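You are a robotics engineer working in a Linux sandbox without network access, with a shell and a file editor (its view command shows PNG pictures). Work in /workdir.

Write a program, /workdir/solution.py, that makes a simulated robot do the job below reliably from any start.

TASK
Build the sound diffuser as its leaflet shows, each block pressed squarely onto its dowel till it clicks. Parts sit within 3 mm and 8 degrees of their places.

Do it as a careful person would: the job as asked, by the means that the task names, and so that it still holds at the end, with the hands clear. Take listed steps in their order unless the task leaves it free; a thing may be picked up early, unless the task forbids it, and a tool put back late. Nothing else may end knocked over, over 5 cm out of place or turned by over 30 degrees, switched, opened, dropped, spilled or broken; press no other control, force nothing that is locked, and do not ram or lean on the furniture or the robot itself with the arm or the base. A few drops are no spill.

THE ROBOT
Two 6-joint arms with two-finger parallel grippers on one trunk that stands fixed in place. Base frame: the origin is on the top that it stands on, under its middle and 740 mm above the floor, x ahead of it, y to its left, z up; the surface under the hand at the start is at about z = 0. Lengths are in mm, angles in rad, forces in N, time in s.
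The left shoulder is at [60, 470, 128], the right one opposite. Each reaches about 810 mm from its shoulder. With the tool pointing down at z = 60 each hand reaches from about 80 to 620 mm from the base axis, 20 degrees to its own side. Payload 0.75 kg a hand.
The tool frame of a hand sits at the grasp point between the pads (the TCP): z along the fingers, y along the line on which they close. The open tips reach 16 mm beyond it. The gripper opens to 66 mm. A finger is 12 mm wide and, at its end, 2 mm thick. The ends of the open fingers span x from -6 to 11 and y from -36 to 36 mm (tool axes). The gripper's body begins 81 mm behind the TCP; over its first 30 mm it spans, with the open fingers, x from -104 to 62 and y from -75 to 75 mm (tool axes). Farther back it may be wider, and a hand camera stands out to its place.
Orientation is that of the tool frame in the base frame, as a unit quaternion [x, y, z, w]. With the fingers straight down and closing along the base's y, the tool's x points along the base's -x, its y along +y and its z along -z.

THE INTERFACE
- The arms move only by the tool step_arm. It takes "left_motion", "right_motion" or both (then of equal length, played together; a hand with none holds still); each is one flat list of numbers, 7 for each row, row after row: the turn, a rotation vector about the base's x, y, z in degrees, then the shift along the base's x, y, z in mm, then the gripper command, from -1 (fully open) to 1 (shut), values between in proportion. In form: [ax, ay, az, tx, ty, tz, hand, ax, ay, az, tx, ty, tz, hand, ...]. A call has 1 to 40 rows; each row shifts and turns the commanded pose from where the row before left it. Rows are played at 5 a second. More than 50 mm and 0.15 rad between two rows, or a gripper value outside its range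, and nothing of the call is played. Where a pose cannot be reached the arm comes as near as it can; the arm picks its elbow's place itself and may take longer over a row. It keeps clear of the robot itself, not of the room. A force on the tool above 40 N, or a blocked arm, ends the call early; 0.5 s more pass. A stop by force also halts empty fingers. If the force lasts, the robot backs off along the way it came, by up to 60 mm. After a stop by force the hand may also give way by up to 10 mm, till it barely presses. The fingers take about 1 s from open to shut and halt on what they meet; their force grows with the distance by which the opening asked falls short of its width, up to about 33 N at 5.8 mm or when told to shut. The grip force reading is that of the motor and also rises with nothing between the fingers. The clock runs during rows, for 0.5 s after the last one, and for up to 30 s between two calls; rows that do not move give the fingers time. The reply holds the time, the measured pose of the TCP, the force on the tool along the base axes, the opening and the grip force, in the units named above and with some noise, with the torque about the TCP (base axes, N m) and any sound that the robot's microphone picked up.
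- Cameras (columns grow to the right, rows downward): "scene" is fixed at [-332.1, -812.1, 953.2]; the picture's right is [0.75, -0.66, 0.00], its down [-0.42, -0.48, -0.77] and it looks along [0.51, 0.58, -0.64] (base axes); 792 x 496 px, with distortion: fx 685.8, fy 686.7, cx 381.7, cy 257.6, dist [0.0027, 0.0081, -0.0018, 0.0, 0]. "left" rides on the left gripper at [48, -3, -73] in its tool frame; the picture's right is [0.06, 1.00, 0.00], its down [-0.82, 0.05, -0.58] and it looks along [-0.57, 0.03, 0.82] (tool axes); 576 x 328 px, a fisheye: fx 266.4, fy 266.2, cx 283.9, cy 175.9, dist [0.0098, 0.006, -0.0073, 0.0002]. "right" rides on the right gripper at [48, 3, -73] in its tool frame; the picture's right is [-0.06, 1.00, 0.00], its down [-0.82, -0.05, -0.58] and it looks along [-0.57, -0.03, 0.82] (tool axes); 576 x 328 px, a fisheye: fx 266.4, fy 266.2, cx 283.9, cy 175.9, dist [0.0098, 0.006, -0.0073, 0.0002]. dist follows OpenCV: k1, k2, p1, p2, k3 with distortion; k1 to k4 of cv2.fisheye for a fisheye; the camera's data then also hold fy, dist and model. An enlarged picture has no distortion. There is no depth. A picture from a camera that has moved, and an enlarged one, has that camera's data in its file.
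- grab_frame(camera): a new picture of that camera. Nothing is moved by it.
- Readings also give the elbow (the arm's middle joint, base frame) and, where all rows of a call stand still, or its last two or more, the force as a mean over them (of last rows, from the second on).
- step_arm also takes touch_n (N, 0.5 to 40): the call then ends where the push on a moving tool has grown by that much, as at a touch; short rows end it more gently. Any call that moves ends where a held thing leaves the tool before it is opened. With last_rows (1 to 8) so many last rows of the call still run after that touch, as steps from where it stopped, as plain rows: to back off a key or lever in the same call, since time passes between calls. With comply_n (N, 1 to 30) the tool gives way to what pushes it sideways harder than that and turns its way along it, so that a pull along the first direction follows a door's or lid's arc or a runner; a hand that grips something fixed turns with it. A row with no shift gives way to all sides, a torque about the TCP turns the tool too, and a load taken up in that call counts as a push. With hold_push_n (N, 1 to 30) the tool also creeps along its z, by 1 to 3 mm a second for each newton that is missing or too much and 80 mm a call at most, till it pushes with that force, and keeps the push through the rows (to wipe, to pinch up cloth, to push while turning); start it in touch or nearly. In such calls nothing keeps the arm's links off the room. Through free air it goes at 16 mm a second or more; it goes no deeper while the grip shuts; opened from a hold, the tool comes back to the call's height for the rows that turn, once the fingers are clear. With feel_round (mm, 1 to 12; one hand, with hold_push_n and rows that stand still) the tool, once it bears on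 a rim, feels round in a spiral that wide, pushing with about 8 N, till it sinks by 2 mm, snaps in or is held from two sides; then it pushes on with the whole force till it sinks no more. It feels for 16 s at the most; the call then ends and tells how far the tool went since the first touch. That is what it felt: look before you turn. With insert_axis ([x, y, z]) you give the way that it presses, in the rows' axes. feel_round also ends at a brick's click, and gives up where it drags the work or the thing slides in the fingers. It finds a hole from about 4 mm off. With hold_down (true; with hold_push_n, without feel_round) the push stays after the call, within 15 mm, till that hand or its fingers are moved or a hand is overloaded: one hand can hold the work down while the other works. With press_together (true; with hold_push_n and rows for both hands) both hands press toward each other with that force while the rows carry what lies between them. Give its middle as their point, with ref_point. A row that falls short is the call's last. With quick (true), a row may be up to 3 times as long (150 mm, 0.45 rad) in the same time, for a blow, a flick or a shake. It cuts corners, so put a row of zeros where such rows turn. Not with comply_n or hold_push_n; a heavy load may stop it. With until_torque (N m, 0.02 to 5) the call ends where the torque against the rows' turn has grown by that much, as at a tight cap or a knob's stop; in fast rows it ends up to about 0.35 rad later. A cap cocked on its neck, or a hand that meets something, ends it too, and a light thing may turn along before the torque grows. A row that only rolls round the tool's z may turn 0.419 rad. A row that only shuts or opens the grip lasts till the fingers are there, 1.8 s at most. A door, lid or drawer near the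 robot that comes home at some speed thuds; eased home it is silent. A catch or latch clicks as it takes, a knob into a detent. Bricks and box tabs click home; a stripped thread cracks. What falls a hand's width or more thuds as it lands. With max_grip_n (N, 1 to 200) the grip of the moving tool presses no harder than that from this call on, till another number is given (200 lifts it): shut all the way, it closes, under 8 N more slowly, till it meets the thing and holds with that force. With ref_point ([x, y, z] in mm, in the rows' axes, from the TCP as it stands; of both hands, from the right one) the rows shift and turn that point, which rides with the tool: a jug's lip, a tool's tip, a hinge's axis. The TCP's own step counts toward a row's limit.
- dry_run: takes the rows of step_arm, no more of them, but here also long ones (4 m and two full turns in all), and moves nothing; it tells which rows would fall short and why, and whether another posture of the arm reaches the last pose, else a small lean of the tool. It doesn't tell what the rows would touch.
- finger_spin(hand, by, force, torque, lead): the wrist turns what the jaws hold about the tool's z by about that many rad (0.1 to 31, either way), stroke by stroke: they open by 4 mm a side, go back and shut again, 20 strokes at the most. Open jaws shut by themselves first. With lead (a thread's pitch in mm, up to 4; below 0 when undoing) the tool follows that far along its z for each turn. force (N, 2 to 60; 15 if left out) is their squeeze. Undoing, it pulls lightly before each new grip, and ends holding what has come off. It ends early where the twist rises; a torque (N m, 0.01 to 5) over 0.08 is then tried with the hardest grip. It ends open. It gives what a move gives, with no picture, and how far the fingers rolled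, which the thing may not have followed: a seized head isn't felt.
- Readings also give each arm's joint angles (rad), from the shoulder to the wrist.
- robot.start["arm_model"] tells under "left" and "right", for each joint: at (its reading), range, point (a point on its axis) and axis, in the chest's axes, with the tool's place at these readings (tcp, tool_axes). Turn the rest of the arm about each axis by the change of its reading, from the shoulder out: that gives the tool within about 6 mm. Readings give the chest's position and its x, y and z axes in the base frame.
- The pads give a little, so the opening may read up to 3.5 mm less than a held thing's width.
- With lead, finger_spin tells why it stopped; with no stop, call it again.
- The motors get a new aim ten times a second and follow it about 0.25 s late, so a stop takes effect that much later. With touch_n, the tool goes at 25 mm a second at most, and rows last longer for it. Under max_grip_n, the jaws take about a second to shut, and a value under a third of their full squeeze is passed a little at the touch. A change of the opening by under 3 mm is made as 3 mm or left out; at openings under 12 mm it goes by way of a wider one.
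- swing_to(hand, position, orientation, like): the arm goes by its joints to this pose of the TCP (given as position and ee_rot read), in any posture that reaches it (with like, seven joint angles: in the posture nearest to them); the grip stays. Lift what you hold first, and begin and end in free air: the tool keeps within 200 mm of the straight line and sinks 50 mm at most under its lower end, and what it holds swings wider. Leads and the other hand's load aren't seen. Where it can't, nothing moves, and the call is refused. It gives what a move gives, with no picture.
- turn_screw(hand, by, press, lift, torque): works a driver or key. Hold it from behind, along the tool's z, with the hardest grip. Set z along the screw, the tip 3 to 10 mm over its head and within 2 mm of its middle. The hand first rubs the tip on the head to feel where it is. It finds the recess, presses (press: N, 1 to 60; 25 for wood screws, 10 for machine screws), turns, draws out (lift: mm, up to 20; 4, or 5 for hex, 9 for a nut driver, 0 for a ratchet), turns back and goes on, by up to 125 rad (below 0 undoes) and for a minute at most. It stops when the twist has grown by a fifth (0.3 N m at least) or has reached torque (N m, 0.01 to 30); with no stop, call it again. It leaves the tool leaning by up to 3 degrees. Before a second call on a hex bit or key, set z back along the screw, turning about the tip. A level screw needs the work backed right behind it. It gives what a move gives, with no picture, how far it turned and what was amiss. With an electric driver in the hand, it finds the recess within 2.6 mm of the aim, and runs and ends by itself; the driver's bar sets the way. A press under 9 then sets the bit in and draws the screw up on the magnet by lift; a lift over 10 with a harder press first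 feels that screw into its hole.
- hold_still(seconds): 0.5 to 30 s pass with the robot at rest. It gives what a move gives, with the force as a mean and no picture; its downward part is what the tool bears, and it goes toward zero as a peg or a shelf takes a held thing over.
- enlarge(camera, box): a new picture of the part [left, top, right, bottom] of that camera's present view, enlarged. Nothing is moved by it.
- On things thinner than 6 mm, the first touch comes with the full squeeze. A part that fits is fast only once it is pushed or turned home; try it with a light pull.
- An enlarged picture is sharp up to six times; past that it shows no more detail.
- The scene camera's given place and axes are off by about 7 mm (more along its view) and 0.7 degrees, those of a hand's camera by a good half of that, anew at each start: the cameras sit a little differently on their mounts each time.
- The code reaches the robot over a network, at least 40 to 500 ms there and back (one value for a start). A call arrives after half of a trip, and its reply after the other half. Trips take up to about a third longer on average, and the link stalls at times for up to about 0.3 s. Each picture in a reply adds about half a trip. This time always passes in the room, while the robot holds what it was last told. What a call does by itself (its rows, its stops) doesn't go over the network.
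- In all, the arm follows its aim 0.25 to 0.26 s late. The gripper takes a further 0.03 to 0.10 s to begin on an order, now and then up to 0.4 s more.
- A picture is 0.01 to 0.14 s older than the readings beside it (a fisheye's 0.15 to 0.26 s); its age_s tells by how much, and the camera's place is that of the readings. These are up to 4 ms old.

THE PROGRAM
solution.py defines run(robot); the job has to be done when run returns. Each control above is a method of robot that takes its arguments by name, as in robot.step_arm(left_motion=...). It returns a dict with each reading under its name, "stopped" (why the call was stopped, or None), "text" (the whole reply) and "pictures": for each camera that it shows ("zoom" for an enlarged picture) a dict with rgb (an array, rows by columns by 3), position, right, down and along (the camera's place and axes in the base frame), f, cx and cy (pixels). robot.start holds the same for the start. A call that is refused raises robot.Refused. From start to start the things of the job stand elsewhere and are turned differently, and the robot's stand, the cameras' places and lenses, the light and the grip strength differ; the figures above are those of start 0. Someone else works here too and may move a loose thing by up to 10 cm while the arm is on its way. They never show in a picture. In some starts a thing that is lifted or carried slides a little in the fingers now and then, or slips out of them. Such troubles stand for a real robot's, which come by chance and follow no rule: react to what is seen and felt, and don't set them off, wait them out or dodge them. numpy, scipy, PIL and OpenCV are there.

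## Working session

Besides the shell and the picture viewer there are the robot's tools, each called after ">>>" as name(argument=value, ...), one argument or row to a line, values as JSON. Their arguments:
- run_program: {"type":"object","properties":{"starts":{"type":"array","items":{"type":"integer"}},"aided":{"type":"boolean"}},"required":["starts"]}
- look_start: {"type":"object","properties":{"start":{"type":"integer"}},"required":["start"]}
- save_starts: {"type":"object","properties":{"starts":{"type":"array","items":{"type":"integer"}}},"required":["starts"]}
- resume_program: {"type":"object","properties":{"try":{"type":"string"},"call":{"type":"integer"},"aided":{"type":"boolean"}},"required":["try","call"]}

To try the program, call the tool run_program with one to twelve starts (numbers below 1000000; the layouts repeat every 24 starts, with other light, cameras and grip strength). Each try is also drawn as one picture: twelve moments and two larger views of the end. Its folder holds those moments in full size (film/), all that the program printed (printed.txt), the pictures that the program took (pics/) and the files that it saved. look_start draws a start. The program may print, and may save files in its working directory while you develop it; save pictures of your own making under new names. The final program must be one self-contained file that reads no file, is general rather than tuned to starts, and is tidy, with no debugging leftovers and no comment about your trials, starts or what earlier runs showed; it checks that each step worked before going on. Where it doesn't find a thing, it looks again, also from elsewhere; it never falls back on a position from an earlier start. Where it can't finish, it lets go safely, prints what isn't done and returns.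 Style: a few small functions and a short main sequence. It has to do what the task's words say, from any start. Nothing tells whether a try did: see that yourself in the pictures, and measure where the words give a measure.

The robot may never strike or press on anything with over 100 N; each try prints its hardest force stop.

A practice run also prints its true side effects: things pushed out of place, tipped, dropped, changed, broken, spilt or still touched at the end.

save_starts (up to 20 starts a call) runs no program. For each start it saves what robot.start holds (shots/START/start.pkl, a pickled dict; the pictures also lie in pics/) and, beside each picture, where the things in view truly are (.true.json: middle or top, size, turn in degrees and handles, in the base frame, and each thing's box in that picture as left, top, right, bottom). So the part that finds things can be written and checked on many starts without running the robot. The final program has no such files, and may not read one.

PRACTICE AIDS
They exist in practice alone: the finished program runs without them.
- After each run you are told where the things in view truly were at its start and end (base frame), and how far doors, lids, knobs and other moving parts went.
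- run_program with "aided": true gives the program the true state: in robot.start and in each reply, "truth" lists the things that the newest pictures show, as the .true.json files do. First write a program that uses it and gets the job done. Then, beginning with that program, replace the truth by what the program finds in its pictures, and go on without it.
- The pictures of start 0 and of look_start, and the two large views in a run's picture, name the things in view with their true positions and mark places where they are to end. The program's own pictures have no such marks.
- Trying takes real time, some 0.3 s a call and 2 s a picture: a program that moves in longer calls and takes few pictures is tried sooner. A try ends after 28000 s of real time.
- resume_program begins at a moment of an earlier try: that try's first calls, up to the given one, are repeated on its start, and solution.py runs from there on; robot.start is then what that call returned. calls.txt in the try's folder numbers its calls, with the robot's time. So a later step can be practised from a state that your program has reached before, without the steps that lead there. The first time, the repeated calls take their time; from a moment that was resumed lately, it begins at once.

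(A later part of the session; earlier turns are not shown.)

```bash
cd /workdir; cat src/a_geo.py src/b_arm.py
```

```text
"""Builds the sound diffuser: fifteen blocks pressed onto the dowels of a panel."""
import itertools
from dataclasses import dataclass
from functools import cached_property

import cv2
import numpy as np
from scipy.ndimage import gaussian_filter1d, maximum_filter
from scipy.optimize import least_squares
from scipy.spatial.transform import Rotation

# The leaflet: its view from above, with the FRONT label below the last row, and its steps.
PLAN = ["red yellow black white teal", "white black teal red yellow", "teal white yellow black red"]
LENGTH = {"white": 30.0, "yellow": 50.0, "teal": 70.0, "red": 90.0, "black": 110.0}
SIDE, PITCH = 44.0, 46.0

# The panel's frame lies on the tip of its middle dowel, with y toward the back.
DOWELS = np.array([[(i - 2) * PITCH, (1 - j) * PITCH, 0.0] for j in range(3) for i in range(5)])
COLOURS = " ".join(PLAN).split()
DOWEL_HEIGHT, MAT = 13.5, 9.0
X, Y, Z = np.eye(3)
DEG = np.pi / 180


class Trouble(Exception):
    """A step did not work."""


# ---------------------------------------------------------------- geometry

def rot(vector):
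    return Rotation.from_rotvec(np.array(vector, float)).as_matrix()


def rotvec(matrix):
    return Rotation.from_matrix(matrix).as_rotvec()


def frame(turn=np.eye(3), place=(0, 0, 0)):
    turn, place = np.asarray(turn, float), np.asarray(place, float)
    pose = np.zeros(np.broadcast_shapes(turn.shape[:-2], place.shape[:-1]) + (4, 4))
    pose[..., :3, :3], pose[..., :3, 3], pose[..., 3, 3] = turn, place, 1
    return pose


def shift(by):
    return frame(place=by)


def apply(pose, points):
    return np.asarray(points, float) @ pose[:3, :3].T + pose[:3, 3]


def nudge(pose, step):
    """The pose turned about its own origin by step[:3] and shifted by step[3:]."""
    return frame(rot(step[:3]) @ pose[:3, :3], pose[:3, 3] + step[3:])


def between(a, b):
    """The step with which nudge takes pose a to pose b."""
    return np.r_[rotvec(b[:3, :3] @ a[:3, :3].T), b[:3, 3] - a[:3, 3]]


def angle_about(axis, u, v):
    return np.arctan2(np.cross(u, v) @ axis, np.sum(u * v, -1) - (u @ axis) * (v @ axis))


inv, norm = np.linalg.inv, np.linalg.norm


def box(low, high):
    """A box is the map of the cube [-1, 1]^3 onto it, so that poses apply to it by @."""
    low, high = np.array(low, float), np.array(high, float)
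    return frame(np.diag(np.abs(high - low) / 2), (low + high) / 2)


def gaps(first, second):
    """The distance (negative: overlap) along the best parting axis, for each pair of boxes."""
    a, b = first[..., :, None, :3, :], second[:, :3, :]
    ua, ub = (np.swapaxes(m[..., :3] / norm(m[..., :3], axis=-2, keepdims=True), -1, -2) for m in (a, b))
    ua, ub = np.broadcast_arrays(ua, ub)
    crossed = np.cross(ua[..., :, None, :], ub[..., None, :, :]).reshape(ua.shape[:-2] + (9, 3))
    axes = np.concatenate([ua, ub, crossed], -2)
    size = norm(axes, axis=-1)
    gap = (np.abs(axes @ (a[..., 3:] - b[..., 3:]))[..., 0]
           - np.abs(axes @ a[..., :3]).sum(-1) - np.abs(axes @ b[..., :3]).sum(-1))
    return np.where(size > 1e-3, gap / np.maximum(size, 1e-3), -np.inf).max(-1)


def hidden(eye, points, boxes):
    """Which of the points lie in or behind one of the boxes, seen from the eye."""
    result = np.zeros(len(points), bool)
    for back in inv(np.reshape(boxes, (-1, 4, 4))):
        start = apply(back, eye)
        ray = apply(back, points) - start + 1e-12
        low, high = (-1 - start) / ray, (1 - start) / ray
        enter, leave = np.minimum(low, high).max(1), np.maximum(low, high).min(1)
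        result |= (enter < leave) & (enter < 1) & (leave > 0)
    return result


# Slices of a finger: z from, z to, x from, x to, thickness.
FINGER = [(16.5, 11, -5, 10, 4), (11, 5, -7, 11, 6), (5, -5, -11, 14, 10), (-5, -20, -17, 17, 14),
          (-20, -38, -25, 22, 18), (-38, -72, -30, 28, 20)]
HAND = [box((-22, -77, -101), (28, 77, -70)), box((20, -11, -96), (63, 11, -76)),
        box((-118, -27, -138), (-66, 27, -83)), box((-70, -20, -132), (-20, 20, -100)),
        box((-36, -26, -138), (25, 26, -80)), box((-36, -36, -228), (36, 36, -130))]


def gripper(opening):
    """The boxes of a hand in its tool frame, the fingers first."""
    return np.array([box((x0, s * opening / 2, z0), (x1, s * (opening / 2 + thick), z1))
                     for z0, z1, x0, x1, thick in FINGER for s in (-1, 1)] + HAND)


def upright(yaw, pitch=0.0, roll=0.0):
    """The tool pointing down, turned about the vertical, then about its own y and x."""
    return rot(Z * yaw) @ np.diag([-1.0, 1, -1]) @ rot(Y * pitch) @ rot(X * roll)


# ---------------------------------------------------------------- arms

JOINTS = [0, 1, 3, 4, 5, 6]
PLAY = np.array([4.8, 10.5, 3.5, 1.3, 2.5, 2.5]) * 1e-3     # half the dead band of each joint, rad
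SAG = np.array([0, 0.055, 0.01, 0.17, 0.17, 0]) * 1e-3      # rad for each mm of the hand's lever
STIFFNESS = np.array([60, 265, 227, 12, 40, 12]) * 1e3      # N mm for each rad


class Arm:
    """One arm. Poses and joint angles are true ones; `error` tells how the readings differ."""

    def __init__(self, robot, side):
        self.robot, self.side = robot, side
        self.sign = 1 if side == "left" else -1
        model, chest = robot.start["arm_model"][side], np.array(robot.start["chest position"], float)
        self.at, self.range = np.array(model["at"])[JOINTS], np.array(model["range"])[JOINTS]
        self.point, axis = np.array(model["point"])[JOINTS] + chest, np.array(model["axis"])[JOINTS]
        self.axis = axis / norm(axis, axis=1, keepdims=True)
        self.tool = frame(rot(rotvec(np.array(model["tool_axes"]).T)), np.array(model["tcp"]) + chest)
        self.error = np.zeros(18)       # joint offsets, then steps of the arm's foot and of its camera
        self.lag = np.zeros(6)          # where each joint stands in its dead band, -1 to 1
        self.strain = np.zeros(6)       # how far each joint is commanded beyond its place, to press
        self.grip = -1.0
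        self.held = None
        self.read(robot.start)
        self.mount = inv(self.nominal(self.motors)) @ camera_pose(robot.start["pictures"][side])

    def links(self, q):
        """For rows of joint angles, the motion of each link from the model's posture."""
        q = np.atleast_2d(q)
        turns = rot((self.axis * (q - self.at)[..., None]).reshape(-1, 3)).reshape(len(q), 6, 3, 3)
        steps = frame(turns, self.point - np.einsum("njab,jb->nja", turns, self.point))
        return np.stack(list(itertools.accumulate(steps.swapaxes(0, 1), np.matmul)), 1)

    def nominal(self, q):
        return (self.links(q)[:, 5] @ self.tool).reshape(np.shape(q)[:-1] + (4, 4))

    @property
    def foot(self):
        return nudge(shift(self.point[0]), self.error[6:12]) @ shift(-self.point[0])

    def forward(self, q):
        return self.foot @ self.nominal(q)

    def jacobian(self, q, tool_point=(0, 0, 0)):
        links = self.links(q)[0]
        axes = np.einsum("jab,jb->ja", links[:, :3, :3], self.axis)
        points = np.einsum("jab,jb->ja", links[:, :3, :3], self.point) + links[:, :3, 3]
        return np.c_[axes, np.cross(axes, apply(links[5] @ self.tool, tool_point) - points)].T

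    def solve(self, poses):
        """The joint angles for tool poses, and by how much they keep off limits and singularities."""
        motion = inv(self.foot) @ np.reshape(poses, (-1, 4, 4)) @ inv(self.tool)
        a, (shoulder, elbow, wrist) = self.axis, self.point[[1, 2, 4]]
        aim = motion[:, :3, :3] @ wrist + motion[:, :3, 3] - shoulder
        upper, fore = elbow - shoulder, wrist - elbow
        bend = np.arccos(np.clip((np.sum(aim ** 2, 1) - upper @ upper - fore @ fore)
                                 / (2 * norm(upper) * norm(fore)), -1, 1))
        d = np.zeros((len(aim), 6))
        about = lambda j: rot(a[j] * d[:, j:j + 1])
        d[:, 0] = angle_about(a[0], wrist - shoulder, aim)
        d[:, 2] = bend - angle_about(a[2], upper, fore)
        d[:, 1] = angle_about(a[1], upper + about(2) @ fore, np.einsum("nab,na->nb", about(0), aim))
        rest = (about(0) @ about(1) @ about(2)).swapaxes(1, 2) @ motion[:, :3, :3]
        flex = np.arccos(np.clip(rest @ a[5] @ a[3], -1, 1))
        d[:, 4] = flex - np.arccos(a[3] @ a[5])
        d[:, 3] = angle_about(a[3], about(4) @ a[5], rest @ a[5])
        d[:, 5] = angle_about(a[5], a[4], (about(3) @ about(4)).swapaxes(1, 2) @ rest @ a[4])
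        q = (self.at + d + np.pi) % (2 * np.pi) - np.pi
        spare = np.c_[q - self.range[:, 0] - 0.1, self.range[:, 1] - q - 0.1, bend - 0.25, flex - 0.3,
                      2.0 - np.abs(q[:, 3])].min(1)
        return (q, spare) if np.ndim(poses) > 2 else (q[0], spare[0])

    def read(self, reply):
        """Takes the joint angles from a reply, sharpened by its finer reading of the tool's place."""
        side = self.side
        q = np.array(reply[side + "_joint angles"])[JOINTS]
        told = frame(Rotation.from_quat(reply[side + "_ee_rot"]).as_matrix(), reply[side + "_position"])
        weight = np.repeat([1, 0.006], 3)
        self.motors = q + np.linalg.lstsq(np.r_[self.jacobian(q) * weight[:, None], np.eye(6)],
                                          np.r_[between(self.nominal(q), told) * weight, np.zeros(6)], rcond=None)[0]
        self.opening = reply[side + "_finger_gap"]
        self.force = np.array(reply[side + "_ft_force"])
        self.reply = reply

    @property
    def q(self):
        return self.motors + self.error[:6]

    @property
    def pose(self):
        return self.forward(self.q)

    def aim(self, q, lag):
        """The pose to command so that the arm, with its sag and friction, comes to rest at q."""
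        lever = -self.jacobian(q, (0, 0, -130))[5]
        return self.nominal(q - self.error[:6] - SAG * lever + PLAY * lag + self.strain)

    def follow(self, path, rest=1, **options):
        """Plays one row for each posture of the path, then some that stand still."""
        rows, q, last = [], self.q, self.aim(self.q, self.lag)
        for step in path:
            self.lag = np.where(np.abs(step - q) > 4e-4, np.sign(step - q), self.lag)
            q, pose = step, self.aim(step, self.lag)
            row, last = between(last, pose), pose
            parts = int(max(norm(row[:3]) / 0.148, norm(row[3:]) / 49)) + 1
            rows += [[*row[:3] / DEG / parts, *row[3:] / parts]] * parts
        return self.play(rows + [[0] * 6] * rest, **options)

    def press(self, force, point, count=3):
        """Changes the force with which a point of the tool bears on what it touches."""
        strain = self.jacobian(self.q, point)[3:].T @ force / STIFFNESS
        poses = []
        for self.strain in np.linspace(self.strain, strain, count + 1):
            poses.append(self.aim(self.q, self.lag))
        return self.play([between(a, b) / np.repeat([DEG, 1], 3) for a, b in zip(poses, poses[1:])] + [[0] * 6] * 2)

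    def play(self, rows, **options):
        for first in range(0, len(rows), 40):
            motion = [float(v) for row in rows[first:first + 40] for v in (*row, self.grip)]
            self.read(self.robot.step_arm(**{self.side + "_motion": motion}, **options))
            if self.reply["stopped"]:
                break
        return self.reply["stopped"]

    def swing_path(self, start, end, pace=40.0):
        """Postures along the straight way in joint space, easing in and out."""
        poses = self.forward(np.linspace(start, end, 13))
        steps = np.array([between(a, b) for a, b in zip(poses, poses[1:])])
        count = int(12 * 1.2 * max(norm(steps[:, 3:], axis=1).max() / pace, norm(steps[:, :3], axis=1).max() / 0.14)) + 1
        t = np.arange(1, count + 1)[:, None] / count
        return start + (end - start) * (t - 0.06 * np.sin(2 * np.pi * t))

    def line_path(self, start, end, pace):
        step = between(start, end)
        count = int(max(norm(step[3:]) / pace, norm(step[:3]) / 0.08)) + 1
        q, spare = self.solve(np.array([nudge(start, step * i / count) for i in range(1, count + 1)]))
        if spare.min() < -0.09:
            raise Trouble("the arm cannot reach that far")
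        return q

    def line(self, pose, pace=20.0, **options):
        return self.follow(self.line_path(self.pose, pose, pace), **options)

    def miss(self, pose, point=(0, 0, 0)):
        """How far a point of the tool is off sideways, with some weight on height and turn."""
        step = between(self.pose @ shift(point), pose @ shift(point))
        return max(norm(step[3:5]), abs(step[5]) / 2, norm(step[:3]) / DEG)

    def settle(self, pose, within=1.0, point=(0, 0, 0), tries=5):
        for _ in range(tries):
            if self.miss(pose, point) < within:
                break
            self.follow([self.solve(pose)[0]])
        return self.miss(pose, point)

    def fingers(self, opening, **options):
        self.grip = float(np.clip(1 - opening / 33, -1, 1))
        self.play([[0] * 6] * 2, **options)
```

```bash
cd /workdir; cat src/c_view.py src/d_panel.py
```

```text
# ---------------------------------------------------------------- pictures

def camera_pose(picture):
    return frame(rot(rotvec(np.array([picture["right"], picture["down"], picture["along"]]).T)), picture["position"])


class View:
    """An enlarged, and so undistorted, picture with the true pose of its camera."""

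    def __init__(self, picture, arm):
        self.arm, self.f, self.centre = arm, picture["f"], np.array([picture["cx"], picture["cy"]])
        self.rgb = cv2.GaussianBlur(np.asarray(picture["rgb"], np.float32), (0, 0), 0.7)
        self.log, self.level = np.log(self.rgb + 12), cv2.GaussianBlur(self.rgb, (0, 0), 6) + 12
        self.motors, self.opening, self.maps = arm.motors, arm.opening, {}
        self.mount = inv(arm.nominal(arm.motors)) @ camera_pose(picture)
        self.update()

    def update(self):
        """Applies the arm's present calibration."""
        self.tool = self.arm.forward(self.motors + self.arm.error[:6])
        self.pose = self.tool @ nudge(self.mount, self.arm.error[12:])
        self.hand = self.tool @ gripper(self.opening)[:2 * len(FINGER) + 1]
        self.hand[:, :3, :3] *= 1 + 1.5 / norm(self.hand[:, :3, :3], axis=1, keepdims=True)

    @cached_property
    def free(self):
        """1 for the pixels that the hand does not cover."""
        rays = plane((0, 0), self.rgb.shape[1::-1], self.f, 4.0) - (*self.centre - 1.5, 0)
        covered = hidden(self.eye, apply(self.pose, rays.reshape(-1, 3) * 5), self.hand).reshape(rays.shape[:2])
        return cv2.resize(cv2.erode(np.float32(~covered), np.ones((3, 3)), borderValue=0), self.rgb.shape[1::-1])

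    @property
    def eye(self):
        return self.pose[:3, 3]

    def pixels(self, points, pose=None):
        local = apply(inv(self.pose if pose is None else pose), points)
        return self.f * local[..., :2] / np.maximum(local[..., 2:], 1) + self.centre

    def sees(self, points, boxes=(), margin=3):
        pixels = self.pixels(points)
        inside = np.all((pixels > margin) & (pixels < np.array(self.rgb.shape[1::-1]) - 1 - margin), -1)
        inside[inside] = ~hidden(self.eye, points[inside], [*self.hand, *boxes])
        return inside

    def sample(self, pixels, image=None):
        image = self.log if image is None else image
        flat = np.asarray(pixels, np.float32).reshape(-1, pixels.shape[-2], 2)
        values = cv2.remap(image, flat, None, cv2.INTER_LINEAR, borderMode=cv2.BORDER_REPLICATE)
        return values.reshape(pixels.shape[:-1] + image.shape[2:])


def look(arm, points=None, pad=12):
    """An enlarged picture by the hand's camera of the part of its view in which the points lie."""
    lens = arm.robot.start["pictures"][arm.side]
    size = np.array(lens["rgb"].shape[1::-1])
    low, high = size * (0.22, 0), size * (0.78, 0.62)
    if points is not None:
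        local = apply(inv(arm.pose @ arm.mount), np.reshape(points, (-1, 3)))
        across = norm(local[:, :2], axis=1, keepdims=True) + 1e-9
        pixels = lens["f"] * local[:, :2] / across * np.arctan2(across, local[:, 2:]) + (lens["cx"], lens["cy"])
        low = np.clip(pixels.min(0) - pad, size * (0.12, 0), size * (0.88, 1) - 50)
        high = np.clip(pixels.max(0) + pad, low + 50, size * (0.88, 1))
    reply = arm.robot.enlarge(camera=arm.side, box=[int(v) for v in (*low, *high)])
    return View(reply["pictures"]["zoom"], arm)


CORNERS = np.array(list(itertools.product((-1.0, 1.0), repeat=3)))


def outline(view, shape, others=(), step=3.0):
    """Points on the edges of a box that the view shows, and the direction of the edge at each."""
    eye, points, along = apply(inv(shape), view.eye), [], []
    for k in range(3):
        i, j = (k + 1) % 3, (k + 2) % 3
        length = norm(shape[:3, k])
        for si, sj in itertools.product((-1, 1), repeat=2):
            if eye[i] * si > 1.05 or eye[j] * sj > 1.05:
                edge = np.zeros((max(int(2 * length / step), 2), 3))
                edge[:, k] = np.linspace(-1, 1, len(edge)) * max(1 - 3 / length, 0.3)
                edge[:, i], edge[:, j] = si, sj
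                points.append(apply(shape, edge))
                along.append(np.tile(shape[:3, k] / length, (len(edge), 1)))
    points, along = np.concatenate(points), np.concatenate(along)
    toward = view.eye - points
    seen = view.sees(points + 1.5 * toward / norm(toward, axis=1, keepdims=True), others)
    return points[seen], along[seen]


class Edges:
    """How strong an edge the pictures show at each offset across points of a model's edges.

    Steps of the model are given in the axes of the frame `pivot`, and turn about its origin."""

    def __init__(self, sightings, pivot, reach):
        self.offsets = np.arange(-reach, reach + 0.01, 0.25)        # mm at the point's distance
        strength, slopes = [np.zeros((0, len(self.offsets)))], [np.zeros((0, 6))]
        for view, points, along in sightings:
            if len(points):
                ray = points - view.eye
                normal = np.cross(along, ray)
                normal /= norm(normal, axis=1, keepdims=True) + 1e-9
                strength.append(self.profiles(view, points, along, normal))
                slopes.append(np.c_[np.cross(points - pivot[:3, 3], normal) @ pivot[:3, :3], normal @ pivot[:3, :3]])
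        self.strength, self.slopes = np.concatenate(strength), np.concatenate(slopes)

    def profiles(self, view, points, along, normal):
        places = points[:, None] + normal[:, None] * self.offsets[:, None]
        pixels = view.pixels(places)
        across = view.pixels(points + normal * 0.5) - view.pixels(points - normal * 0.5)
        across = across[:, None] / (norm(across, axis=1)[:, None, None] + 1e-9)
        lengthwise = (view.pixels(points + along * 0.5) - view.pixels(points - along * 0.5))[:, None]
        change = sum(side * view.sample(pixels + side * across + t * lengthwise, view.rgb)
                     for side in (-1, 1) for t in (-1.2, 0, 1.2)) / 3 / view.sample(pixels, view.level)
        grey = change.mean(-1, keepdims=True)
        size = np.sqrt(grey[..., 0] ** 2 + 2 * np.mean((change - grey) ** 2, -1))
        return size / (size + 0.12)

    def score(self, steps, blur=0.5):
        strength = gaussian_filter1d(self.strength, blur * 4, axis=1, mode="nearest")
        index = np.rint((steps @ self.slopes.T - self.offsets[0]) * 4).astype(int)
        return strength[np.arange(len(strength)), np.clip(index, 0, len(self.offsets) - 1)].mean(-1)

    def refine(self, step, spread, start=np.zeros(6)):
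        """Weighted least squares on the nearest strong edges; `spread` is the prior about `start`."""
        for width in (1.2, 0.8, 0.8, 0.6, 0.6, 0.6):
            near = np.exp(-0.5 * ((self.offsets - (self.slopes @ step)[:, None]) / width) ** 2)
            pull = self.strength ** 4 * near
            peak = pull.argmax(1)
            close = self.strength ** 4 * np.exp(-0.5 * ((self.offsets - self.offsets[peak, None]) / 0.7) ** 2)
            found = close @ self.offsets / (close.sum(1) + 1e-12)
            weight = np.minimum(self.strength[np.arange(len(peak)), peak] / 0.4, 1) ** 2
            weight = weight / (1 + ((found - self.slopes @ step) / (0.6 * width)) ** 2) ** 2
            normal = self.slopes.T @ (self.slopes * weight[:, None]) + np.diag(1 / spread ** 2)
            step = np.linalg.solve(normal, self.slopes.T @ (weight * found) + start / spread ** 2)
        return step, weight


def steps_over(**ranges):
    """All combinations of the given turns (rx, ry, rz) and shifts (x, y, z), as steps for nudge."""
    return np.array(list(itertools.product(*(ranges.get(name, [0.0]) for name in ("rx", "ry", "rz", "x", "y", "z")))))


def fit_edges(sight, pose, axes, search, spread, reach):
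    """Moves a model onto the edges in the pictures. `sight(pose)` lists (view, points, directions).

    Returns the pose and the share of the model's edge points that lie on an edge."""
    for first in (True, False):
        pivot = frame(axes, pose[:3, 3])
        edges = Edges(sight(pose), pivot, reach if first else 2.5)
        if len(edges.slopes) < 12:
            return pose, 0.0
        step = search[edges.score(search).argmax()] if first else np.zeros(6)
        step, weight = edges.refine(step, np.array(spread), step if first else np.zeros(6))
        pose = pivot @ nudge(np.eye(4), step) @ inv(pivot) @ pose
    return pose, float(weight.mean())


# ---------------------------------------------------------------- the panel

BOARD = box((-135, -103, -30), (135, 87, -DOWEL_HEIGHT))
LABEL = np.array([[x, y, -DOWEL_HEIGHT] for x in range(-36, 37, 6) for y in (-95, -85)], float)
CIRCLE = np.array([[np.cos(a), np.sin(a), 0] for a in np.arange(32) * np.pi / 16])


def plane(low, high, height, step):
    """Level points in rows (y) and columns (x)."""
    x, y = np.meshgrid(np.arange(low[0], high[0], step), np.arange(low[1], high[1], step))
    return np.stack([x, y, np.full(x.shape, height)], -1).astype(float)


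def bright_spots(view, around, reach):
    """The places of small light things on brown ground, taken to lie as high as the dowel tips."""
    points = plane(around - reach, around + reach, MAT + 31, 1.0)
    image = view.sample(view.pixels(points))
    ground = cv2.GaussianBlur(cv2.morphologyEx(image, cv2.MORPH_OPEN, np.ones((15, 15))), (0, 0), 4)
    spots = cv2.GaussianBlur(np.clip(image - ground, 0, 0.5)[..., 1], (0, 0), 2)
    found = points[(spots == maximum_filter(spots, 15)) & (spots > 0.12) & (ground[..., 0] - ground[..., 1] > 0.08)]
    return found[view.sees(found)]


def fit_points(view, pose, points, pixels, scale):
    def residuals(step):
        return (view.pixels(apply(nudge(pose, step), points)) - pixels).ravel()
    fit = least_squares(residuals, np.zeros(6), x_scale=[0.01] * 3 + [1] * 3, loss="soft_l1", f_scale=scale)
    return nudge(pose, fit.x), norm(fit.fun.reshape(-1, 2), axis=1)


def dowel_pixels(view, panel):
    """The pixel of each dowel's tip, sought near where it should be, and whether it is clearly there."""
    near = plane((-2.4, -2.4), (2.5, 2.5), 0.0, 0.15).reshape(-1, 3)
    pixels, clear = [], []
    for dowel in DOWELS:
        inner, outer = (view.sample(view.pixels(apply(panel, dowel + near[:, None] + CIRCLE * r - 1.5 * Z)))[..., 1]
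                        for r in (3.4, 4.6))
        contrast = np.clip(inner - outer, -0.1, 0.5).mean(1)
        weight = np.clip(contrast - contrast.max() + 0.02, 0, None)
        pixels.append(view.pixels(apply(panel, dowel + weight @ near / weight.sum())))
        clear.append(contrast.max() > 0.12)
    return np.array(pixels), np.array(clear) & view.sees(apply(panel, DOWELS))


def find_dowels(view, around, reach):
    """The bare panel's pose (but for a half turn), its dowels' pixels, and which of them show."""
    spots = bright_spots(view, np.array(around[:2]), reach)
    guesses = [frame(rot(Z * np.arctan2(b[1] - a[1], b[0] - a[0]) + Z * turn), a) @ shift(-dowel)
               for a, b in itertools.combinations(spots, 2) if abs(norm(a - b) - PITCH) < 8
               for turn in (0, np.pi / 2) for dowel in DOWELS[6:9]]

    def nearest(pose):
        distance = norm(apply(pose, DOWELS)[:, None] - spots, axis=2)
        return distance.argmin(1), distance.min(1)

    for panel in sorted(guesses, key=lambda pose: np.minimum(nearest(pose)[1], 15).sum())[:6]:
        index, distance = nearest(panel)
        matched = distance < 15
        if matched.sum() < 13:
            continue
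        panel, _ = fit_points(view, panel, DOWELS[matched], view.pixels(spots[index[matched]]), 1.0)
        for _ in range(2):
            pixels, clear = dowel_pixels(view, panel)
            if clear.sum() >= 13:
                panel, off = fit_points(view, panel, DOWELS[clear], pixels[clear], 0.3)
                clear[clear] = off < 1.0
        if clear.sum() >= 13 and panel[2, 2] > 0.97:
            return panel, pixels, clear
    return None


def label_lead(view, panel):
    """How much more the strip for the FRONT label stands out than the same strip at the back."""
    def contrast(turn):
        points = apply(panel @ frame(rot(Z * turn)), np.r_[LABEL, LABEL + 85 * X, LABEL - 85 * X, LABEL + 20 * Y])
        green = np.where(view.sees(points), view.sample(view.pixels(points))[:, 1], np.nan)
        strip, wood = np.split(green, [len(LABEL)])
        if min(np.isfinite(strip).sum(), np.isfinite(wood).sum()) < 8:
            return 0.0
        return np.nanmedian(strip) - np.nanmedian(wood)
    return contrast(0) - contrast(np.pi)


def calibrate(arms, panel, sightings):
    """Fits the arms' errors and the panel's pose to the dowels' pixels in all views so far."""
    spread = np.r_[0.02, 0.01, 0.01, 0.05, 0.03, 0.035, 0.007, 0.007, 1e-4, 5, 3, 1, [0.004] * 3, [4.0] * 3]
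    level = frame(rot(Z * np.arctan2(panel[1, 0], panel[0, 0])), (*panel[:2, 3], MAT + 31))
    scale = np.r_[0.01, 0.01, 0.3, 50, 50, 1.5, spread, spread]

    def residuals(x):
        values, result = x * scale, [x]
        points = apply(nudge(level, values[:6]), DOWELS)
        for arm, error in zip(arms, values[6:].reshape(2, -1)):
            mine = [s for s in sightings if s[0].arm is arm]
            if mine:
                arm.error = error
                tools = arm.forward(np.array([s[0].motors for s in mine]) + error[:6])
                for tool, (view, pixels, clear) in zip(tools, mine):
                    off = (view.pixels(points, tool @ nudge(view.mount, error[12:])) - pixels)[clear] / view.f
                    result += [off.mean(0) / 0.001, (off - off.mean(0)).ravel() / 0.0008]
        return np.concatenate(result)

    start = np.r_[np.zeros(6), arms[0].error, arms[1].error] / scale
    fit = least_squares(residuals, start, method="lm")
    values = fit.x * scale
    for arm, error in zip(arms, values[6:].reshape(2, -1)):
        arm.error = error
    return nudge(level, values[:6]), float(np.sqrt(np.mean(fit.fun ** 2)))
```

```bash
cd /workdir; cat src/e_blocks.py src/f_world.py src/g_survey.py
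```

```text
# ---------------------------------------------------------------- blocks

# In logarithms of the pixel values: (red - green, green - blue), their widths, and the range of lightness.
TINTS = {"white": ((0.08, 0.12), (0.22, 0.25), (4.8, 9)), "yellow": ((0.3, 1.05), (0.3, 0.55), (0, 9)),
         "teal": ((-0.68, 0.05), (0.38, 0.25), (0, 9)), "red": ((0.95, 0.05), (0.42, 0.22), (0, 9)),
         "black": ((0.08, 0.05), (0.22, 0.2), (0, 4.55)), "wood": ((0.38, 0.3), (0.25, 0.22), (0, 9))}


@dataclass(eq=False)
class Block:
    colour: str
    pose: np.ndarray            # at its middle, z along its length and, if `sure`, away from its hole
    sure: bool = False
    dowel: int = None

    @property
    def length(self):
        return LENGTH[self.colour]

    @property
    def shape(self):
        return frame(np.diag([SIDE, SIDE, self.length]) / 2)

    @property
    def solid(self):
        return self.pose @ self.shape

    @property
    def place(self):
        return self.pose[:3, 3]

    @property
    def standing(self):
        return abs(self.pose[2, 2]) > 0.7


def span(reach, step):
    return np.arange(-reach, reach + step / 2, step)


def fit_resting(block, views, others, reach=4.0, tilt=0):
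    """Moves the block onto its edges in the pictures; with `tilt`, it may lean by so many degrees."""
    def sight(pose):
        return [(view, *outline(view, pose @ block.shape, others)) for view in views]

    if tilt:
        search = steps_over(x=span(reach, 2), y=span(reach, 2), z=span(6, 2), rx=span(tilt, 4) * DEG,
                            ry=span(tilt, 4) * DEG, rz=span(4, 4) * DEG)
        block.pose, _ = fit_edges(sight, block.pose, np.eye(3), search, [0.2, 0.2, 0.2, 20, 20, 20], reach + 14)
    search = steps_over(x=span(reach, 1), y=span(reach, 1), z=span(2, 2) * (len(views) > 1), rz=span(6, 2) * DEG)
    spread = [0.1, 0.1, 0.2, 20, 20, 5] if tilt else [0.004, 0.004, 0.2, 20, 20, 0.6]
    block.pose, quality = fit_edges(sight, block.pose, np.eye(3), search, spread, reach + 4)
    return quality


def fit_held(arm, view):
    """Measures how the block sits in the fingers."""
    search = steps_over(x=span(6, 1), y=span(1.5, 0.75), z=span(8, 1), ry=span(8, 1) * DEG)
    pose, quality = fit_edges(lambda pose: [(view, *outline(view, pose @ arm.held.shape, step=1.5))],
                              view.tool @ arm.grasp, view.tool[:3, :3], search, [0.01, 0.1, 0.01, 9, 1, 9], 12)
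    arm.grasp = inv(view.tool) @ pose
    return quality



def likeness(view, colour):
    """For each pixel, how well it goes with a colour, from 0 to 1."""
    if colour not in view.maps:
        red, green, blue = np.moveaxis(view.log, -1, 0)
        (a, b), (width_a, width_b), (low, high) = TINTS[colour]
        tint = np.exp(-0.5 * (((red - green - a) / width_a) ** 2 + ((green - blue - b) / width_b) ** 2) ** 2)
        light = (red + green + blue) / 3
        view.maps[colour] = tint * np.clip(np.minimum(light - low, high - light) / 0.3 + 0.5, 0, 1)
    return view.maps[colour]


def level_maps(views, points, colours):
    """What the views agree on in a level plane: the run of edges, and each colour's likeness."""
    total, count = 0, 0.5
    for view in views:
        pixels = view.pixels(points)
        free = view.sample(pixels, view.free)
        image = view.sample(pixels)
        image = 1.6 * image - 0.6 * image.mean(-1, keepdims=True)
        gx, gy = (cv2.Sobel(image, -1, *order) / 4 for order in ((1, 0), (0, 1)))
        size = np.sqrt(np.mean(gx * gx + gy * gy, -1)) + 1e-6
        layers = [np.mean(gx * gx - gy * gy, -1) / size / (size + 0.12), np.mean(2 * gx * gy, -1) / size / (size + 0.12)]
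        layers += [view.sample(pixels, likeness(view, colour)) for colour in colours]
        total, count = total + np.array(layers) * free, count + free
    return (total / count).astype(np.float32)


def rectangles(points, maps, size, count):
    """The best (score, place, yaw) of a rectangle with edges round it and its colour within."""
    step = points[0, 1, 0] - points[0, 0, 0]
    reach = step * (int(np.hypot(*size) / 2 / step) + 2)
    around = plane((-reach, -reach), (reach + 1, reach + 1), 0, step)
    best, best_yaw = np.zeros(points.shape[:2]), np.zeros(points.shape[:2])
    for yaw in np.arange(0, np.pi / (1 + (size[0] == size[1])) - 0.01, min(9 / max(size), 0.14)):
        u, v = np.moveaxis(np.abs(around @ rot(Z * yaw))[..., :2] - np.array(size) / 2, -1, 0)
        sides = np.exp(-(u / step) ** 2 / 2) * (v < -3) - np.exp(-(v / step) ** 2 / 2) * (u < -3)
        within = (u < -3) & (v < -3)
        edges = cv2.filter2D(np.float32(np.cos(2 * yaw)) * maps[0] + np.float32(np.sin(2 * yaw)) * maps[1], -1,
                             sides / np.abs(sides).sum())
        score = edges * cv2.filter2D(maps[2], -1, within / within.sum()) ** 2
        best_yaw[score > best] = yaw
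        best = np.maximum(best, score)
    peaks = np.argwhere((best == maximum_filter(best, 7)) & (best > 0.02))
    return sorted(((best[i, j], points[i, j], best_yaw[i, j]) for i, j in peaks), key=lambda p: -p[0])[:count]


def colour_share(block, views, others):
    points = apply(block.solid, np.concatenate([CORNERS * 0.8, CORNERS * 0.4, np.eye(3) * 0.8, np.eye(3) * -0.8]))
    values = np.concatenate([v.sample(v.pixels(points), likeness(v, block.colour))[v.sees(points, others)] for v in views])
    return values.sum() / (len(values) + 2)


def block_guesses(views, colours):
    """Blocks that may stand or lie in the area, with a score for each."""
    guesses = []
    for height in sorted({SIDE, *(LENGTH[colour] for colour in colours)}):
        points = plane((60, -640), (600, 640), MAT + height - 1, 2.0)
        these = [colour for colour in colours if height in (SIDE, LENGTH[colour])]
        maps = level_maps(views, points, these)
        for i, colour in enumerate(these):
            size = (LENGTH[colour] if height == SIDE else SIDE, SIDE)
            for score, place, yaw in rectangles(points, maps[[0, 1, 2 + i]], size, 8):
                turn = rot(Z * yaw) @ rot(Y * np.pi / 2 * (height == SIDE))
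                guesses.append((score, Block(colour, frame(turn, (*place[:2], MAT + height / 2)))))
    return sorted(guesses, key=lambda guess: -guess[0])


def find_blocks(views, fixed, wanted):
    """The loose blocks that the pictures show; `wanted` lists their colours, `fixed` holds other boxes."""
    def rate(block, **options):
        others = [*fixed, *(b.solid for b in found if b is not block)]
        return fit_resting(block, views, others, **options) * colour_share(block, views, others) ** 2

    def collides(block, boxes):
        return len(boxes) and gaps(block.solid[None], np.array(boxes)).min() < -8

    found = []
    guesses = [b for score, b in block_guesses(views, sorted(set(wanted))) if score > 0.07 and not collides(b, fixed)]
    while guesses:
        rivals = [b for b in guesses if b.colour == guesses[0].colour and collides(b, [guesses[0].solid])][:3]
        merit, block = max(((rate(b) * (1 + 0.1 * b.standing), b) for b in rivals), key=lambda pair: pair[0])
        guesses = [b for b in guesses if b not in rivals]
        if merit > 0.1:
            found.append(block)
            full = sum(b.colour == block.colour for b in found) == wanted.count(block.colour)
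            guesses = [b for b in guesses if not collides(b, [block.solid]) and not (full and b.colour == block.colour)]
    for block in found:
        level, pose = rate(block), block.pose
        block.merit = level
        leaning = rate(block, tilt=16)
        if leaning < 1.15 * level:
            block.pose = pose
        block.merit2 = leaning
    return found

# ---------------------------------------------------------------- moving about

TRUNK = box((-90, -65, 0), (65, 65, 400))
SWEET = rot(Y * -8 * DEG) @ Z       # the direction, in tool axes, in which the camera sees past the fingers


def furniture(edge):
    """The leaflets and their shelf, given the frame of the shelf's front edge."""
    leaflets = shift((5, 0, 0)) @ frame(rot(Y * 20 * DEG)) @ box((0, -1200, 0), (200, 1200, 420))
    return [edge @ box((0, -1200, -22), (300, 1200, 0)), edge @ leaflets]


class Scene:
    """What is known of the things on the table."""

    def __init__(self, robot):
        self.robot = robot
        self.arms = [Arm(robot, "right"), Arm(robot, "left")]
        self.shelf = shift((485, 0, 90))
        self.panel = None
        self.blocks = None

    def obstacles(self, but=()):
        if self.blocks is None:
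            return np.array([TRUNK, box((-200, -1000, -100), (900, 1000, 135)), *furniture(self.shelf)])


def body(arm, q, opening=None):
    """The boxes of the hand, of what it holds and of the forearm, for rows of joint angles."""
    links = arm.foot @ arm.links(q)
    parts = gripper(arm.opening if opening is None else opening)
    if arm.held is not None:
        parts = np.r_[parts, [arm.grasp @ arm.held.shape]]
    along = arm.point[4] - arm.point[2]
    axes = np.c_[along / 2, 36 * arm.axis[2], 30 * np.cross(along / norm(along), arm.axis[2])]
    forearm = links[:, 2] @ frame(axes, arm.point[2] + along / 2)
    return np.concatenate([(links[:, 5] @ arm.tool)[:, None] @ parts, forearm[:, None]], 1)


def clearance(boxes, obstacles, enough=30.0):
    """For each row of boxes, its least distance from the obstacles."""
    flat = boxes.reshape(-1, 4, 4)
    result = np.full(len(flat), float(enough))
    for obstacle in obstacles:
        local = inv(obstacle) @ flat
        rough = (np.abs(local[:, :3, 3]) - np.abs(local[:, :3, :3]).sum(-1) - 1) * norm(obstacle[:3, :3], axis=0)
        near = np.flatnonzero(rough.max(1) < result)
        if len(near):
            result[near] = np.minimum(result[near], gaps(flat[near], obstacle[None])[:, 0])
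    return result.reshape(boxes.shape[:-2]).min(-1)


def travel(scene, arm, goal, margin=15.0):
    """Takes the arm through free air to the joint angles `goal`."""
    obstacles = scene.obstacles(but=[arm.held])

    def room(a, b):
        return clearance(body(arm, np.linspace(a, b, 25)), obstacles, margin)

    def raised(q, by):
        pose = arm.forward(q)
        inward = (arm.point[0] - pose[:3, 3]) * (1, 1, 0)
        high, spare = arm.solve(shift(by * (Z + 0.6 * inward / norm(inward) - 0.3 * X)) @ pose)
        return [high] if spare > -0.05 else []

    start = arm.q
    need = min(margin, room(start, start)[0] - 2, room(goal, goal)[0] - 2)
    routes = [[start, *(raised(start, a) if a else []), *(raised(goal, b) if b else []), goal]
              for a, b in sorted(itertools.product((0, 40, 90, 150), repeat=2), key=sum)]
    for route in routes + [[start, *raised(start, 40), rest_posture(arm), *raised(goal, 40), goal]]:
        legs = list(zip(route, route[1:]))
        if all(room(a, b).min() >= need for a, b in legs):
            pace = 42.0 if arm.held is None else 32.0
            if arm.follow(np.concatenate([arm.swing_path(a, b, pace) for a, b in legs])):
                raise Trouble("the %s arm was stopped on its way" % arm.side)
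            return
    raise Trouble("no free way for the %s arm" % arm.side)


def rest_posture(arm):
    return arm.solve(frame(upright(-0.4 * arm.sign), (270, 440 * arm.sign, 300)))[0]


def use(scene, arm):
    """Takes the other arm out of this one's way."""
    for other in scene.arms:
        if other is not arm and np.abs(other.q - rest_posture(other)).max() > 0.1:
            travel(scene, other, rest_posture(other))


def vantages(scene, arm, eyes, target, yaws):
    """The free postures that put the camera at one of the eyes, facing the target, and which eye."""
    poses = []
    for eye, yaw in itertools.product(eyes, yaws):
        level = upright(yaw)
        turn = Rotation.align_vectors([target - eye], [level @ SWEET])[0].as_matrix() @ level
        poses.append(frame(turn, eye - turn @ arm.mount[:3, 3]))
    q, spare = arm.solve(np.array(poses))
    good = spare > 0
    good[good] = clearance(body(arm, q[good]), scene.obstacles(but=[arm.held])) > 15 if good.any() else []
    return q[good], np.repeat(np.arange(len(eyes)), len(yaws))[good]


def look_from(scene, arm, eye, target, points=None, yaws=(0, -0.4, 0.4, -0.8, 0.8)):
    """A picture of the target from the eye, or from as near to it as the arm can come."""
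    eye, target = np.array(eye, float), np.array(target, float)
    home = np.array([200, 400 * arm.sign, 380])
    q, _ = vantages(scene, arm, [eye + (home - eye) * t for t in np.linspace(0, 1, 11)], target, yaws)
    if not len(q):
        raise Trouble("no place to look from")
    travel(scene, arm, q[0])
    return look(arm, points)


# ---------------------------------------------------------------- getting to know the table

def spread_out(q, count, first):
    """Some of the postures, as unlike as can be, in an order that keeps the ways short."""
    weighted, chosen = q * (2, 2, 1, 1.5, 2, 0.5), []
    distance = norm(weighted - weighted.mean(0), axis=1)
    for _ in range(min(count, len(q))):
        chosen.append(distance.argmax())
        new = norm(weighted - weighted[chosen[-1]], axis=1)
        distance = np.minimum(distance, new) if len(chosen) > 1 else new
    tour = [first]
    while chosen:
        chosen.sort(key=lambda i: np.abs(q[i] - tour[-1]).max())
        tour.append(q[chosen.pop(0)])
    return tour[1:]


def sight_dowels(scene, view, sightings):
    """Adds the view's dowels, if it shows them, to the calibration."""
    known = scene.panel is not None
    found = find_dowels(view, scene.panel[:3, 3] if known else (380, 0), 220 if known else 340)
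    if found:
        panel, pixels, clear = found
        if known and panel[:3, 0] @ scene.panel[:3, 0] < 0:
            panel, pixels, clear = panel @ frame(rot(Z * np.pi)), pixels[::-1], clear[::-1]
        sightings.append((view, pixels, clear))
        scene.panel, _ = calibrate(scene.arms, scene.panel if known else panel, sightings)
    return bool(found)


def learn_arm(scene, arm, sightings):
    """Looks at the bare panel from many sides, to learn how the arm's readings err."""
    for y in (-40, 90, -150):
        if scene.panel is None:
            target = (380, -y * arm.sign, MAT)
            sight_dowels(scene, look_from(scene, arm, (320, (60 - y) * arm.sign, 370), target), sightings)
    if scene.panel is None:
        raise Trouble("the panel is nowhere to be seen")
    middle = scene.panel[:3, 3]
    eyes = [middle + distance * rot(Z * around * DEG) @ rot(Y * lean * DEG) @ Z
            for distance in (250, 330) for lean in (12, 28, 42) for around in range(0, 360, 30)]
    q, _ = vantages(scene, arm, eyes, middle, np.arange(-3, 3, 0.5))
    for posture in spread_out(q, 8, arm.q):
        travel(scene, arm, posture)
        sight_dowels(scene, look(arm, apply(scene.panel, DOWELS * (1.3, 2.1, 1)), 20), sightings)
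    if sum(view.arm is arm for view, _, _ in sightings) < 4:
        raise Trouble("the %s camera does not show the dowels" % arm.side)
    for view, _, _ in sightings:
        view.update()
    if sum(label_lead(view, scene.panel) for view, _, _ in sightings) < 0:
        scene.panel = scene.panel @ frame(rot(Z * np.pi))
        sightings[:] = [(view, pixels[::-1], clear[::-1]) for view, pixels, clear in sightings]


def overview(scene, arm):
    """Pictures of the arm's half of the table from several places."""
    views = []
    for x, y, to in ((220, 120, 150), (380, 160, 220), (410, 330, 330), (340, 480, 380), (200, 430, 380), (150, 260, 260)):
        views.append(look_from(scene, arm, (x, y * arm.sign, 380), (330 + x / 4, to * arm.sign, 30)))
    return views
```

```bash
cd /workdir; cat dev.py draw.py solution.py build.sh; cat p8.py p10.py p11.py; ls runs | tr '\n' ' '
```

```text
"""Dev only: records replies for offline replay."""
import pickle,numpy as np,cv2,time
def pack(r):
    r=dict(r); r['pictures']={k:{**p,'rgb':cv2.imencode('.png',p['rgb'])[1].tobytes()} for k,p in r.get('pictures',{}).items()}; return r
def unpack(r):
    r=dict(r); r['pictures']={k:{**p,'rgb':cv2.imdecode(np.frombuffer(p['rgb'],'u1'),1)} for k,p in r['pictures'].items()}; return r
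class Rec:
    def __init__(s,robot):
        s.robot=robot; s.start=robot.start; s.Refused=robot.Refused; s.f=open('log.pkl','wb'); s.n=0; s.put(('start',{},pack(robot.start)))
    def put(s,x): pickle.dump(x,s.f); s.f.flush()
    def __getattr__(s,name):
        def call(**k):
            r=getattr(s.robot,name)(**k); s.n+=1; s.put((name,k,pack(r))); s.last=r; return r
        return call
def read(run):
    out=[]; f=open(f'/workdir/runs/{run}/log.pkl','rb')
    while True:
        try: out.append(pickle.load(f))
        except Exception: return out
class End(BaseException): pass
class Replay:
    Refused=type('Refused',(Exception,),{})
    def __init__(s,run,stop=None): s.L=read(run); s.start=unpack(s.L[0][2]); s.n=0; s.stop=stop or len(s.L)-1
    def __getattr__(s,name):
        def call(**k):
            if s.n>=s.stop: raise End('end')
            s.n+=1; n,kk,r=s.L[s.n]
            if n!=name: raise End(f'diverged at {s.n}: {name} vs {n}')
            s.last=unpack(r); return s.last
        return call
def views(run):
    """All hand views of a log, with the arms."""
    import sol
    R=Replay(run); sc=sol.Scene(R); V=[]; arms={a.side:a for a in sc.arms}
    for i,(n,k,r) in enumerate(R.L[1:],1):
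        if n=='enlarge' and k['camera']=='scene': pass
        elif n=='enlarge': v=sol.View(unpack(r)['pictures']['zoom'],arms.get(k['camera'])); v.call=i; V.append(v)
        elif 'left_position' in r:
            for h,a in arms.items():
                if h+'_motion' in k or n!='step_arm': a.read(r)
    return sc,V
def calibrated(run):
    sc,V=views(run); sc.panel,err=pickle.load(open(f'/workdir/runs/{run}/cal.pkl','rb'))
    for a,e in zip(sc.arms,err): a.error=e
    for v in V:
        if v.arm: v.update()
    return sc,V
SURVEYS=['013_start%d'%s for s in (3,4,10,15,17,18,21,23)]+['008_start1']
def true_blocks(s):
    import geo,sol
    out=[]
    for t in geo.truth(s%24):
        if 'block' in t['name']:
            R=sol.rot(sol.Z*t['yaw']*sol.DEG)
            if t['tilt']>45: R=R@sol.rot(sol.Y*np.pi/2)
            out.append(sol.Block(t['name'].split()[0],sol.frame(R,t['centre']),True))
    return out
def survey(run):
    sc,V=calibrated(run); n=5 if run[:3]=='008' else 6
    return sc,[[v for v in V if v.arm is a][-n:] for a in sc.arms],V
import cv2,numpy as np,itertools
import sol
def wire(im,view,shape,col=(0,255,0),s=1):
    C=sol.apply(shape,sol.CORNERS)
    for i,j in itertools.combinations(range(8),2):
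        if np.abs(sol.CORNERS[i]-sol.CORNERS[j]).sum()==2:
            L=sol.apply(sol.inv(view.pose),C[[i,j]])
            if L[:,2].min()<5: continue
            p=np.clip((view.pixels(C[[i,j]])+.5)*s-.5,-1e4,1e4); cv2.line(im,tuple((p[0]*16).astype(int).tolist()),tuple((p[1]*16).astype(int).tolist()),col,1,cv2.LINE_AA,4)
def img(view,g=.7,s=1):
    im=np.ascontiguousarray((255*(view.rgb[...,::-1]/255)**g).astype('u1'))
    return im if s==1 else cv2.resize(im,None,fx=s,fy=s,interpolation=cv2.INTER_AREA if s<1 else cv2.INTER_CUBIC)
def dots(im,view,P,col=(0,255,0),s=1):
    for p in view.pixels(P): cv2.circle(im,tuple(int(round(x*s)) for x in np.clip(p,-1e4,1e4)),1,col,-1)
def sheet(ims,n,path='/tmp/a.png'):
    h=max(i.shape[0] for i in ims); w=max(i.shape[1] for i in ims)
    ims=[cv2.copyMakeBorder(i,0,h-i.shape[0],0,w-i.shape[1],0) for i in ims]
    while len(ims)%n: ims.append(ims[0]*0)
    cv2.imwrite(path,np.vstack([np.hstack(ims[i:i+n]) for i in range(0,len(ims),n)]))
import sys; sys.path.insert(0,'/workdir')
from sol import *; import dev,pickle,draw
def run(robot):
    robot=dev.Rec(robot); sc=Scene(robot); S=[]
    for arm in sc.arms:
        use(sc,arm); learn_arm(sc,arm,S); overview(sc,arm)
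    pickle.dump((sc.panel,[a.error for a in sc.arms]),open('cal.pkl','wb'))
#!/bin/bash
cat src/[a-z]_*.py > sol.py
import sys,time; sys.path.insert(0,'/workdir')
from sol import *; import dev,pickle,draw,geo
np.set_printoptions(suppress=True,linewidth=250,precision=1)
for run in sys.argv[1:] or dev.SURVEYS:
    sc,O,V=dev.survey(run); t=time.time(); T=[t for t in geo.truth(int(run.split('start')[1])%24) if 'block' in t['name']]
    F=find_blocks(O[0]+O[1],[sc.panel@BOARD],COLOURS); out=[]
    for b in F:
        u=min((u for u in T if b.colour in u['name']),key=lambda u:norm(b.place-u['centre'])); d=b.place-u['centre']
        tilt=np.arccos(abs(b.pose[2,2]))/DEG
        odd=norm(d[:2])>13 or abs(d[2])>4 or abs(tilt-u['tilt'])>3 or b.merit<.25 or b.merit2>1.1*b.merit
        out.append('%s%.2f'%(b.colour[0],b.merit)+('/%.2f%s t%d/%d'%(b.merit2,d,tilt,u['tilt']) if odd else ''))
    print(run,round(time.time()-t,1),len(F),' '.join(out),flush=True)
    pickle.dump([(b.colour,b.pose) for b in F],open(f'runs/{run}/blocks.pkl','wb'))
import sys; sys.path.insert(0,'/workdir')
from sol import *; import dev,draw,pickle
np.set_printoptions(suppress=True,linewidth=250,precision=2)
ims=[]
for run in ['013_start4','013_start10','013_start21','013_start23']:
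    sc,O,V=dev.survey(run); W=O[0]+O[1]+V[:9]
    def emap(yaw,xs,zs):
        ys=np.arange(-450,450,12.); tot=0;cnt=.5
        P=np.stack(np.broadcast_arrays(xs[None,:,None],ys[None,None,:],zs[:,None,None]),-1).astype(float)@rot(Z*yaw).T
        for v in W:
            p=v.pixels(P); al=v.pixels(P+rot(Z*yaw)@Y)-p; n=al[...,::-1]*(1,-1)/(norm(al,axis=-1,keepdims=True)+1e-9)
            f=v.sample(p,v.free); s=norm(v.sample(p+n)-v.sample(p-n),axis=-1)/1.7
            tot=tot+(f*s/(s+.12)).sum(-1); cnt=cnt+f.sum(-1)
        return tot/cnt
    yaw=max(np.arange(-4,4.1,.5)*DEG,key=lambda y:emap(y,np.arange(490,580,1.5),np.arange(70,110,3.)).max())
    xs,zs=np.arange(480,640,1.),np.arange(180,0,-1.); m=emap(yaw,xs,zs)
    pk=np.argwhere((m==maximum_filter(m,5))&(m>.3)); print(run,yaw/DEG,sorted([(round(float(m[i,j]),2),int(xs[j]),int(zs[i])) for i,j in pk])[::-1][:8])
    ims.append(cv2.resize((np.clip(m/.6,0,1)*255).astype('u1'),None,fx=2.5,fy=2.5))
v=O[1][4]; ims2=cv2.resize(draw.img(v)[300:480,200:360],None,fx=2.5,fy=2.5)
draw.sheet([cv2.cvtColor(i,cv2.COLOR_GRAY2BGR) for i in ims]+[ims2],5)
import sys; sys.path.insert(0,'/workdir')
from sol import *; import dev,draw,pickle
rows=[]
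for run in dev.SURVEYS:
    sc,O,V=dev.survey(run); B=[Block(c,p) for c,p in pickle.load(open(f'runs/{run}/blocks.pkl','rb'))]; row=[]
    for b in sorted(B,key=lambda b:b.colour):
        if b.standing or b.colour=='white': continue
        pair=[]
        for e in (-1,1):
            F=b.pose@shift((0,0,e*b.length/2)); pts=apply(F,plane((-22,-22),(22,22),0,.5)); best=None
            for v in V:
                ray=v.eye-F[:3,3]; c=e*ray@F[:3,2]/norm(ray); q=c*v.f/norm(ray)
                if c>.15 and v.sees(apply(F,CIRCLE*12+Z*e),[o.solid for o in B if o is not b]).all() and (best is None or q>best[0]): best=(q,v)
            if best is None: im=np.full((88,88,3),255,'u1')
            else:
                v=best[1]; im=v.sample(v.pixels(pts),v.rgb)[...,::-1]; im=np.ascontiguousarray(np.clip(im/np.median(im.max(-1))*140,0,255).astype('u1')); cv2.putText(im,'%.1f'%best[0],(2,12),0,.4,(255,255,0))
            pair.append(im)
        row.append(cv2.copyMakeBorder(np.hstack(pair),0,3,0,8,0))
    rows+=row+[row[0]*0]*(9-len(row))
draw.sheet(rows,9)
003_start0 004_start0 005_start12 005_start7 006_start0 007_start0 007_start25 008_start1 008_start4 009_start7 010_start7 011_start7 012_start12 013_start10 013_start12 013_start15 013_start17 013_start18 013_start21 013_start23 013_start3 013_start4 013_start9 
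```

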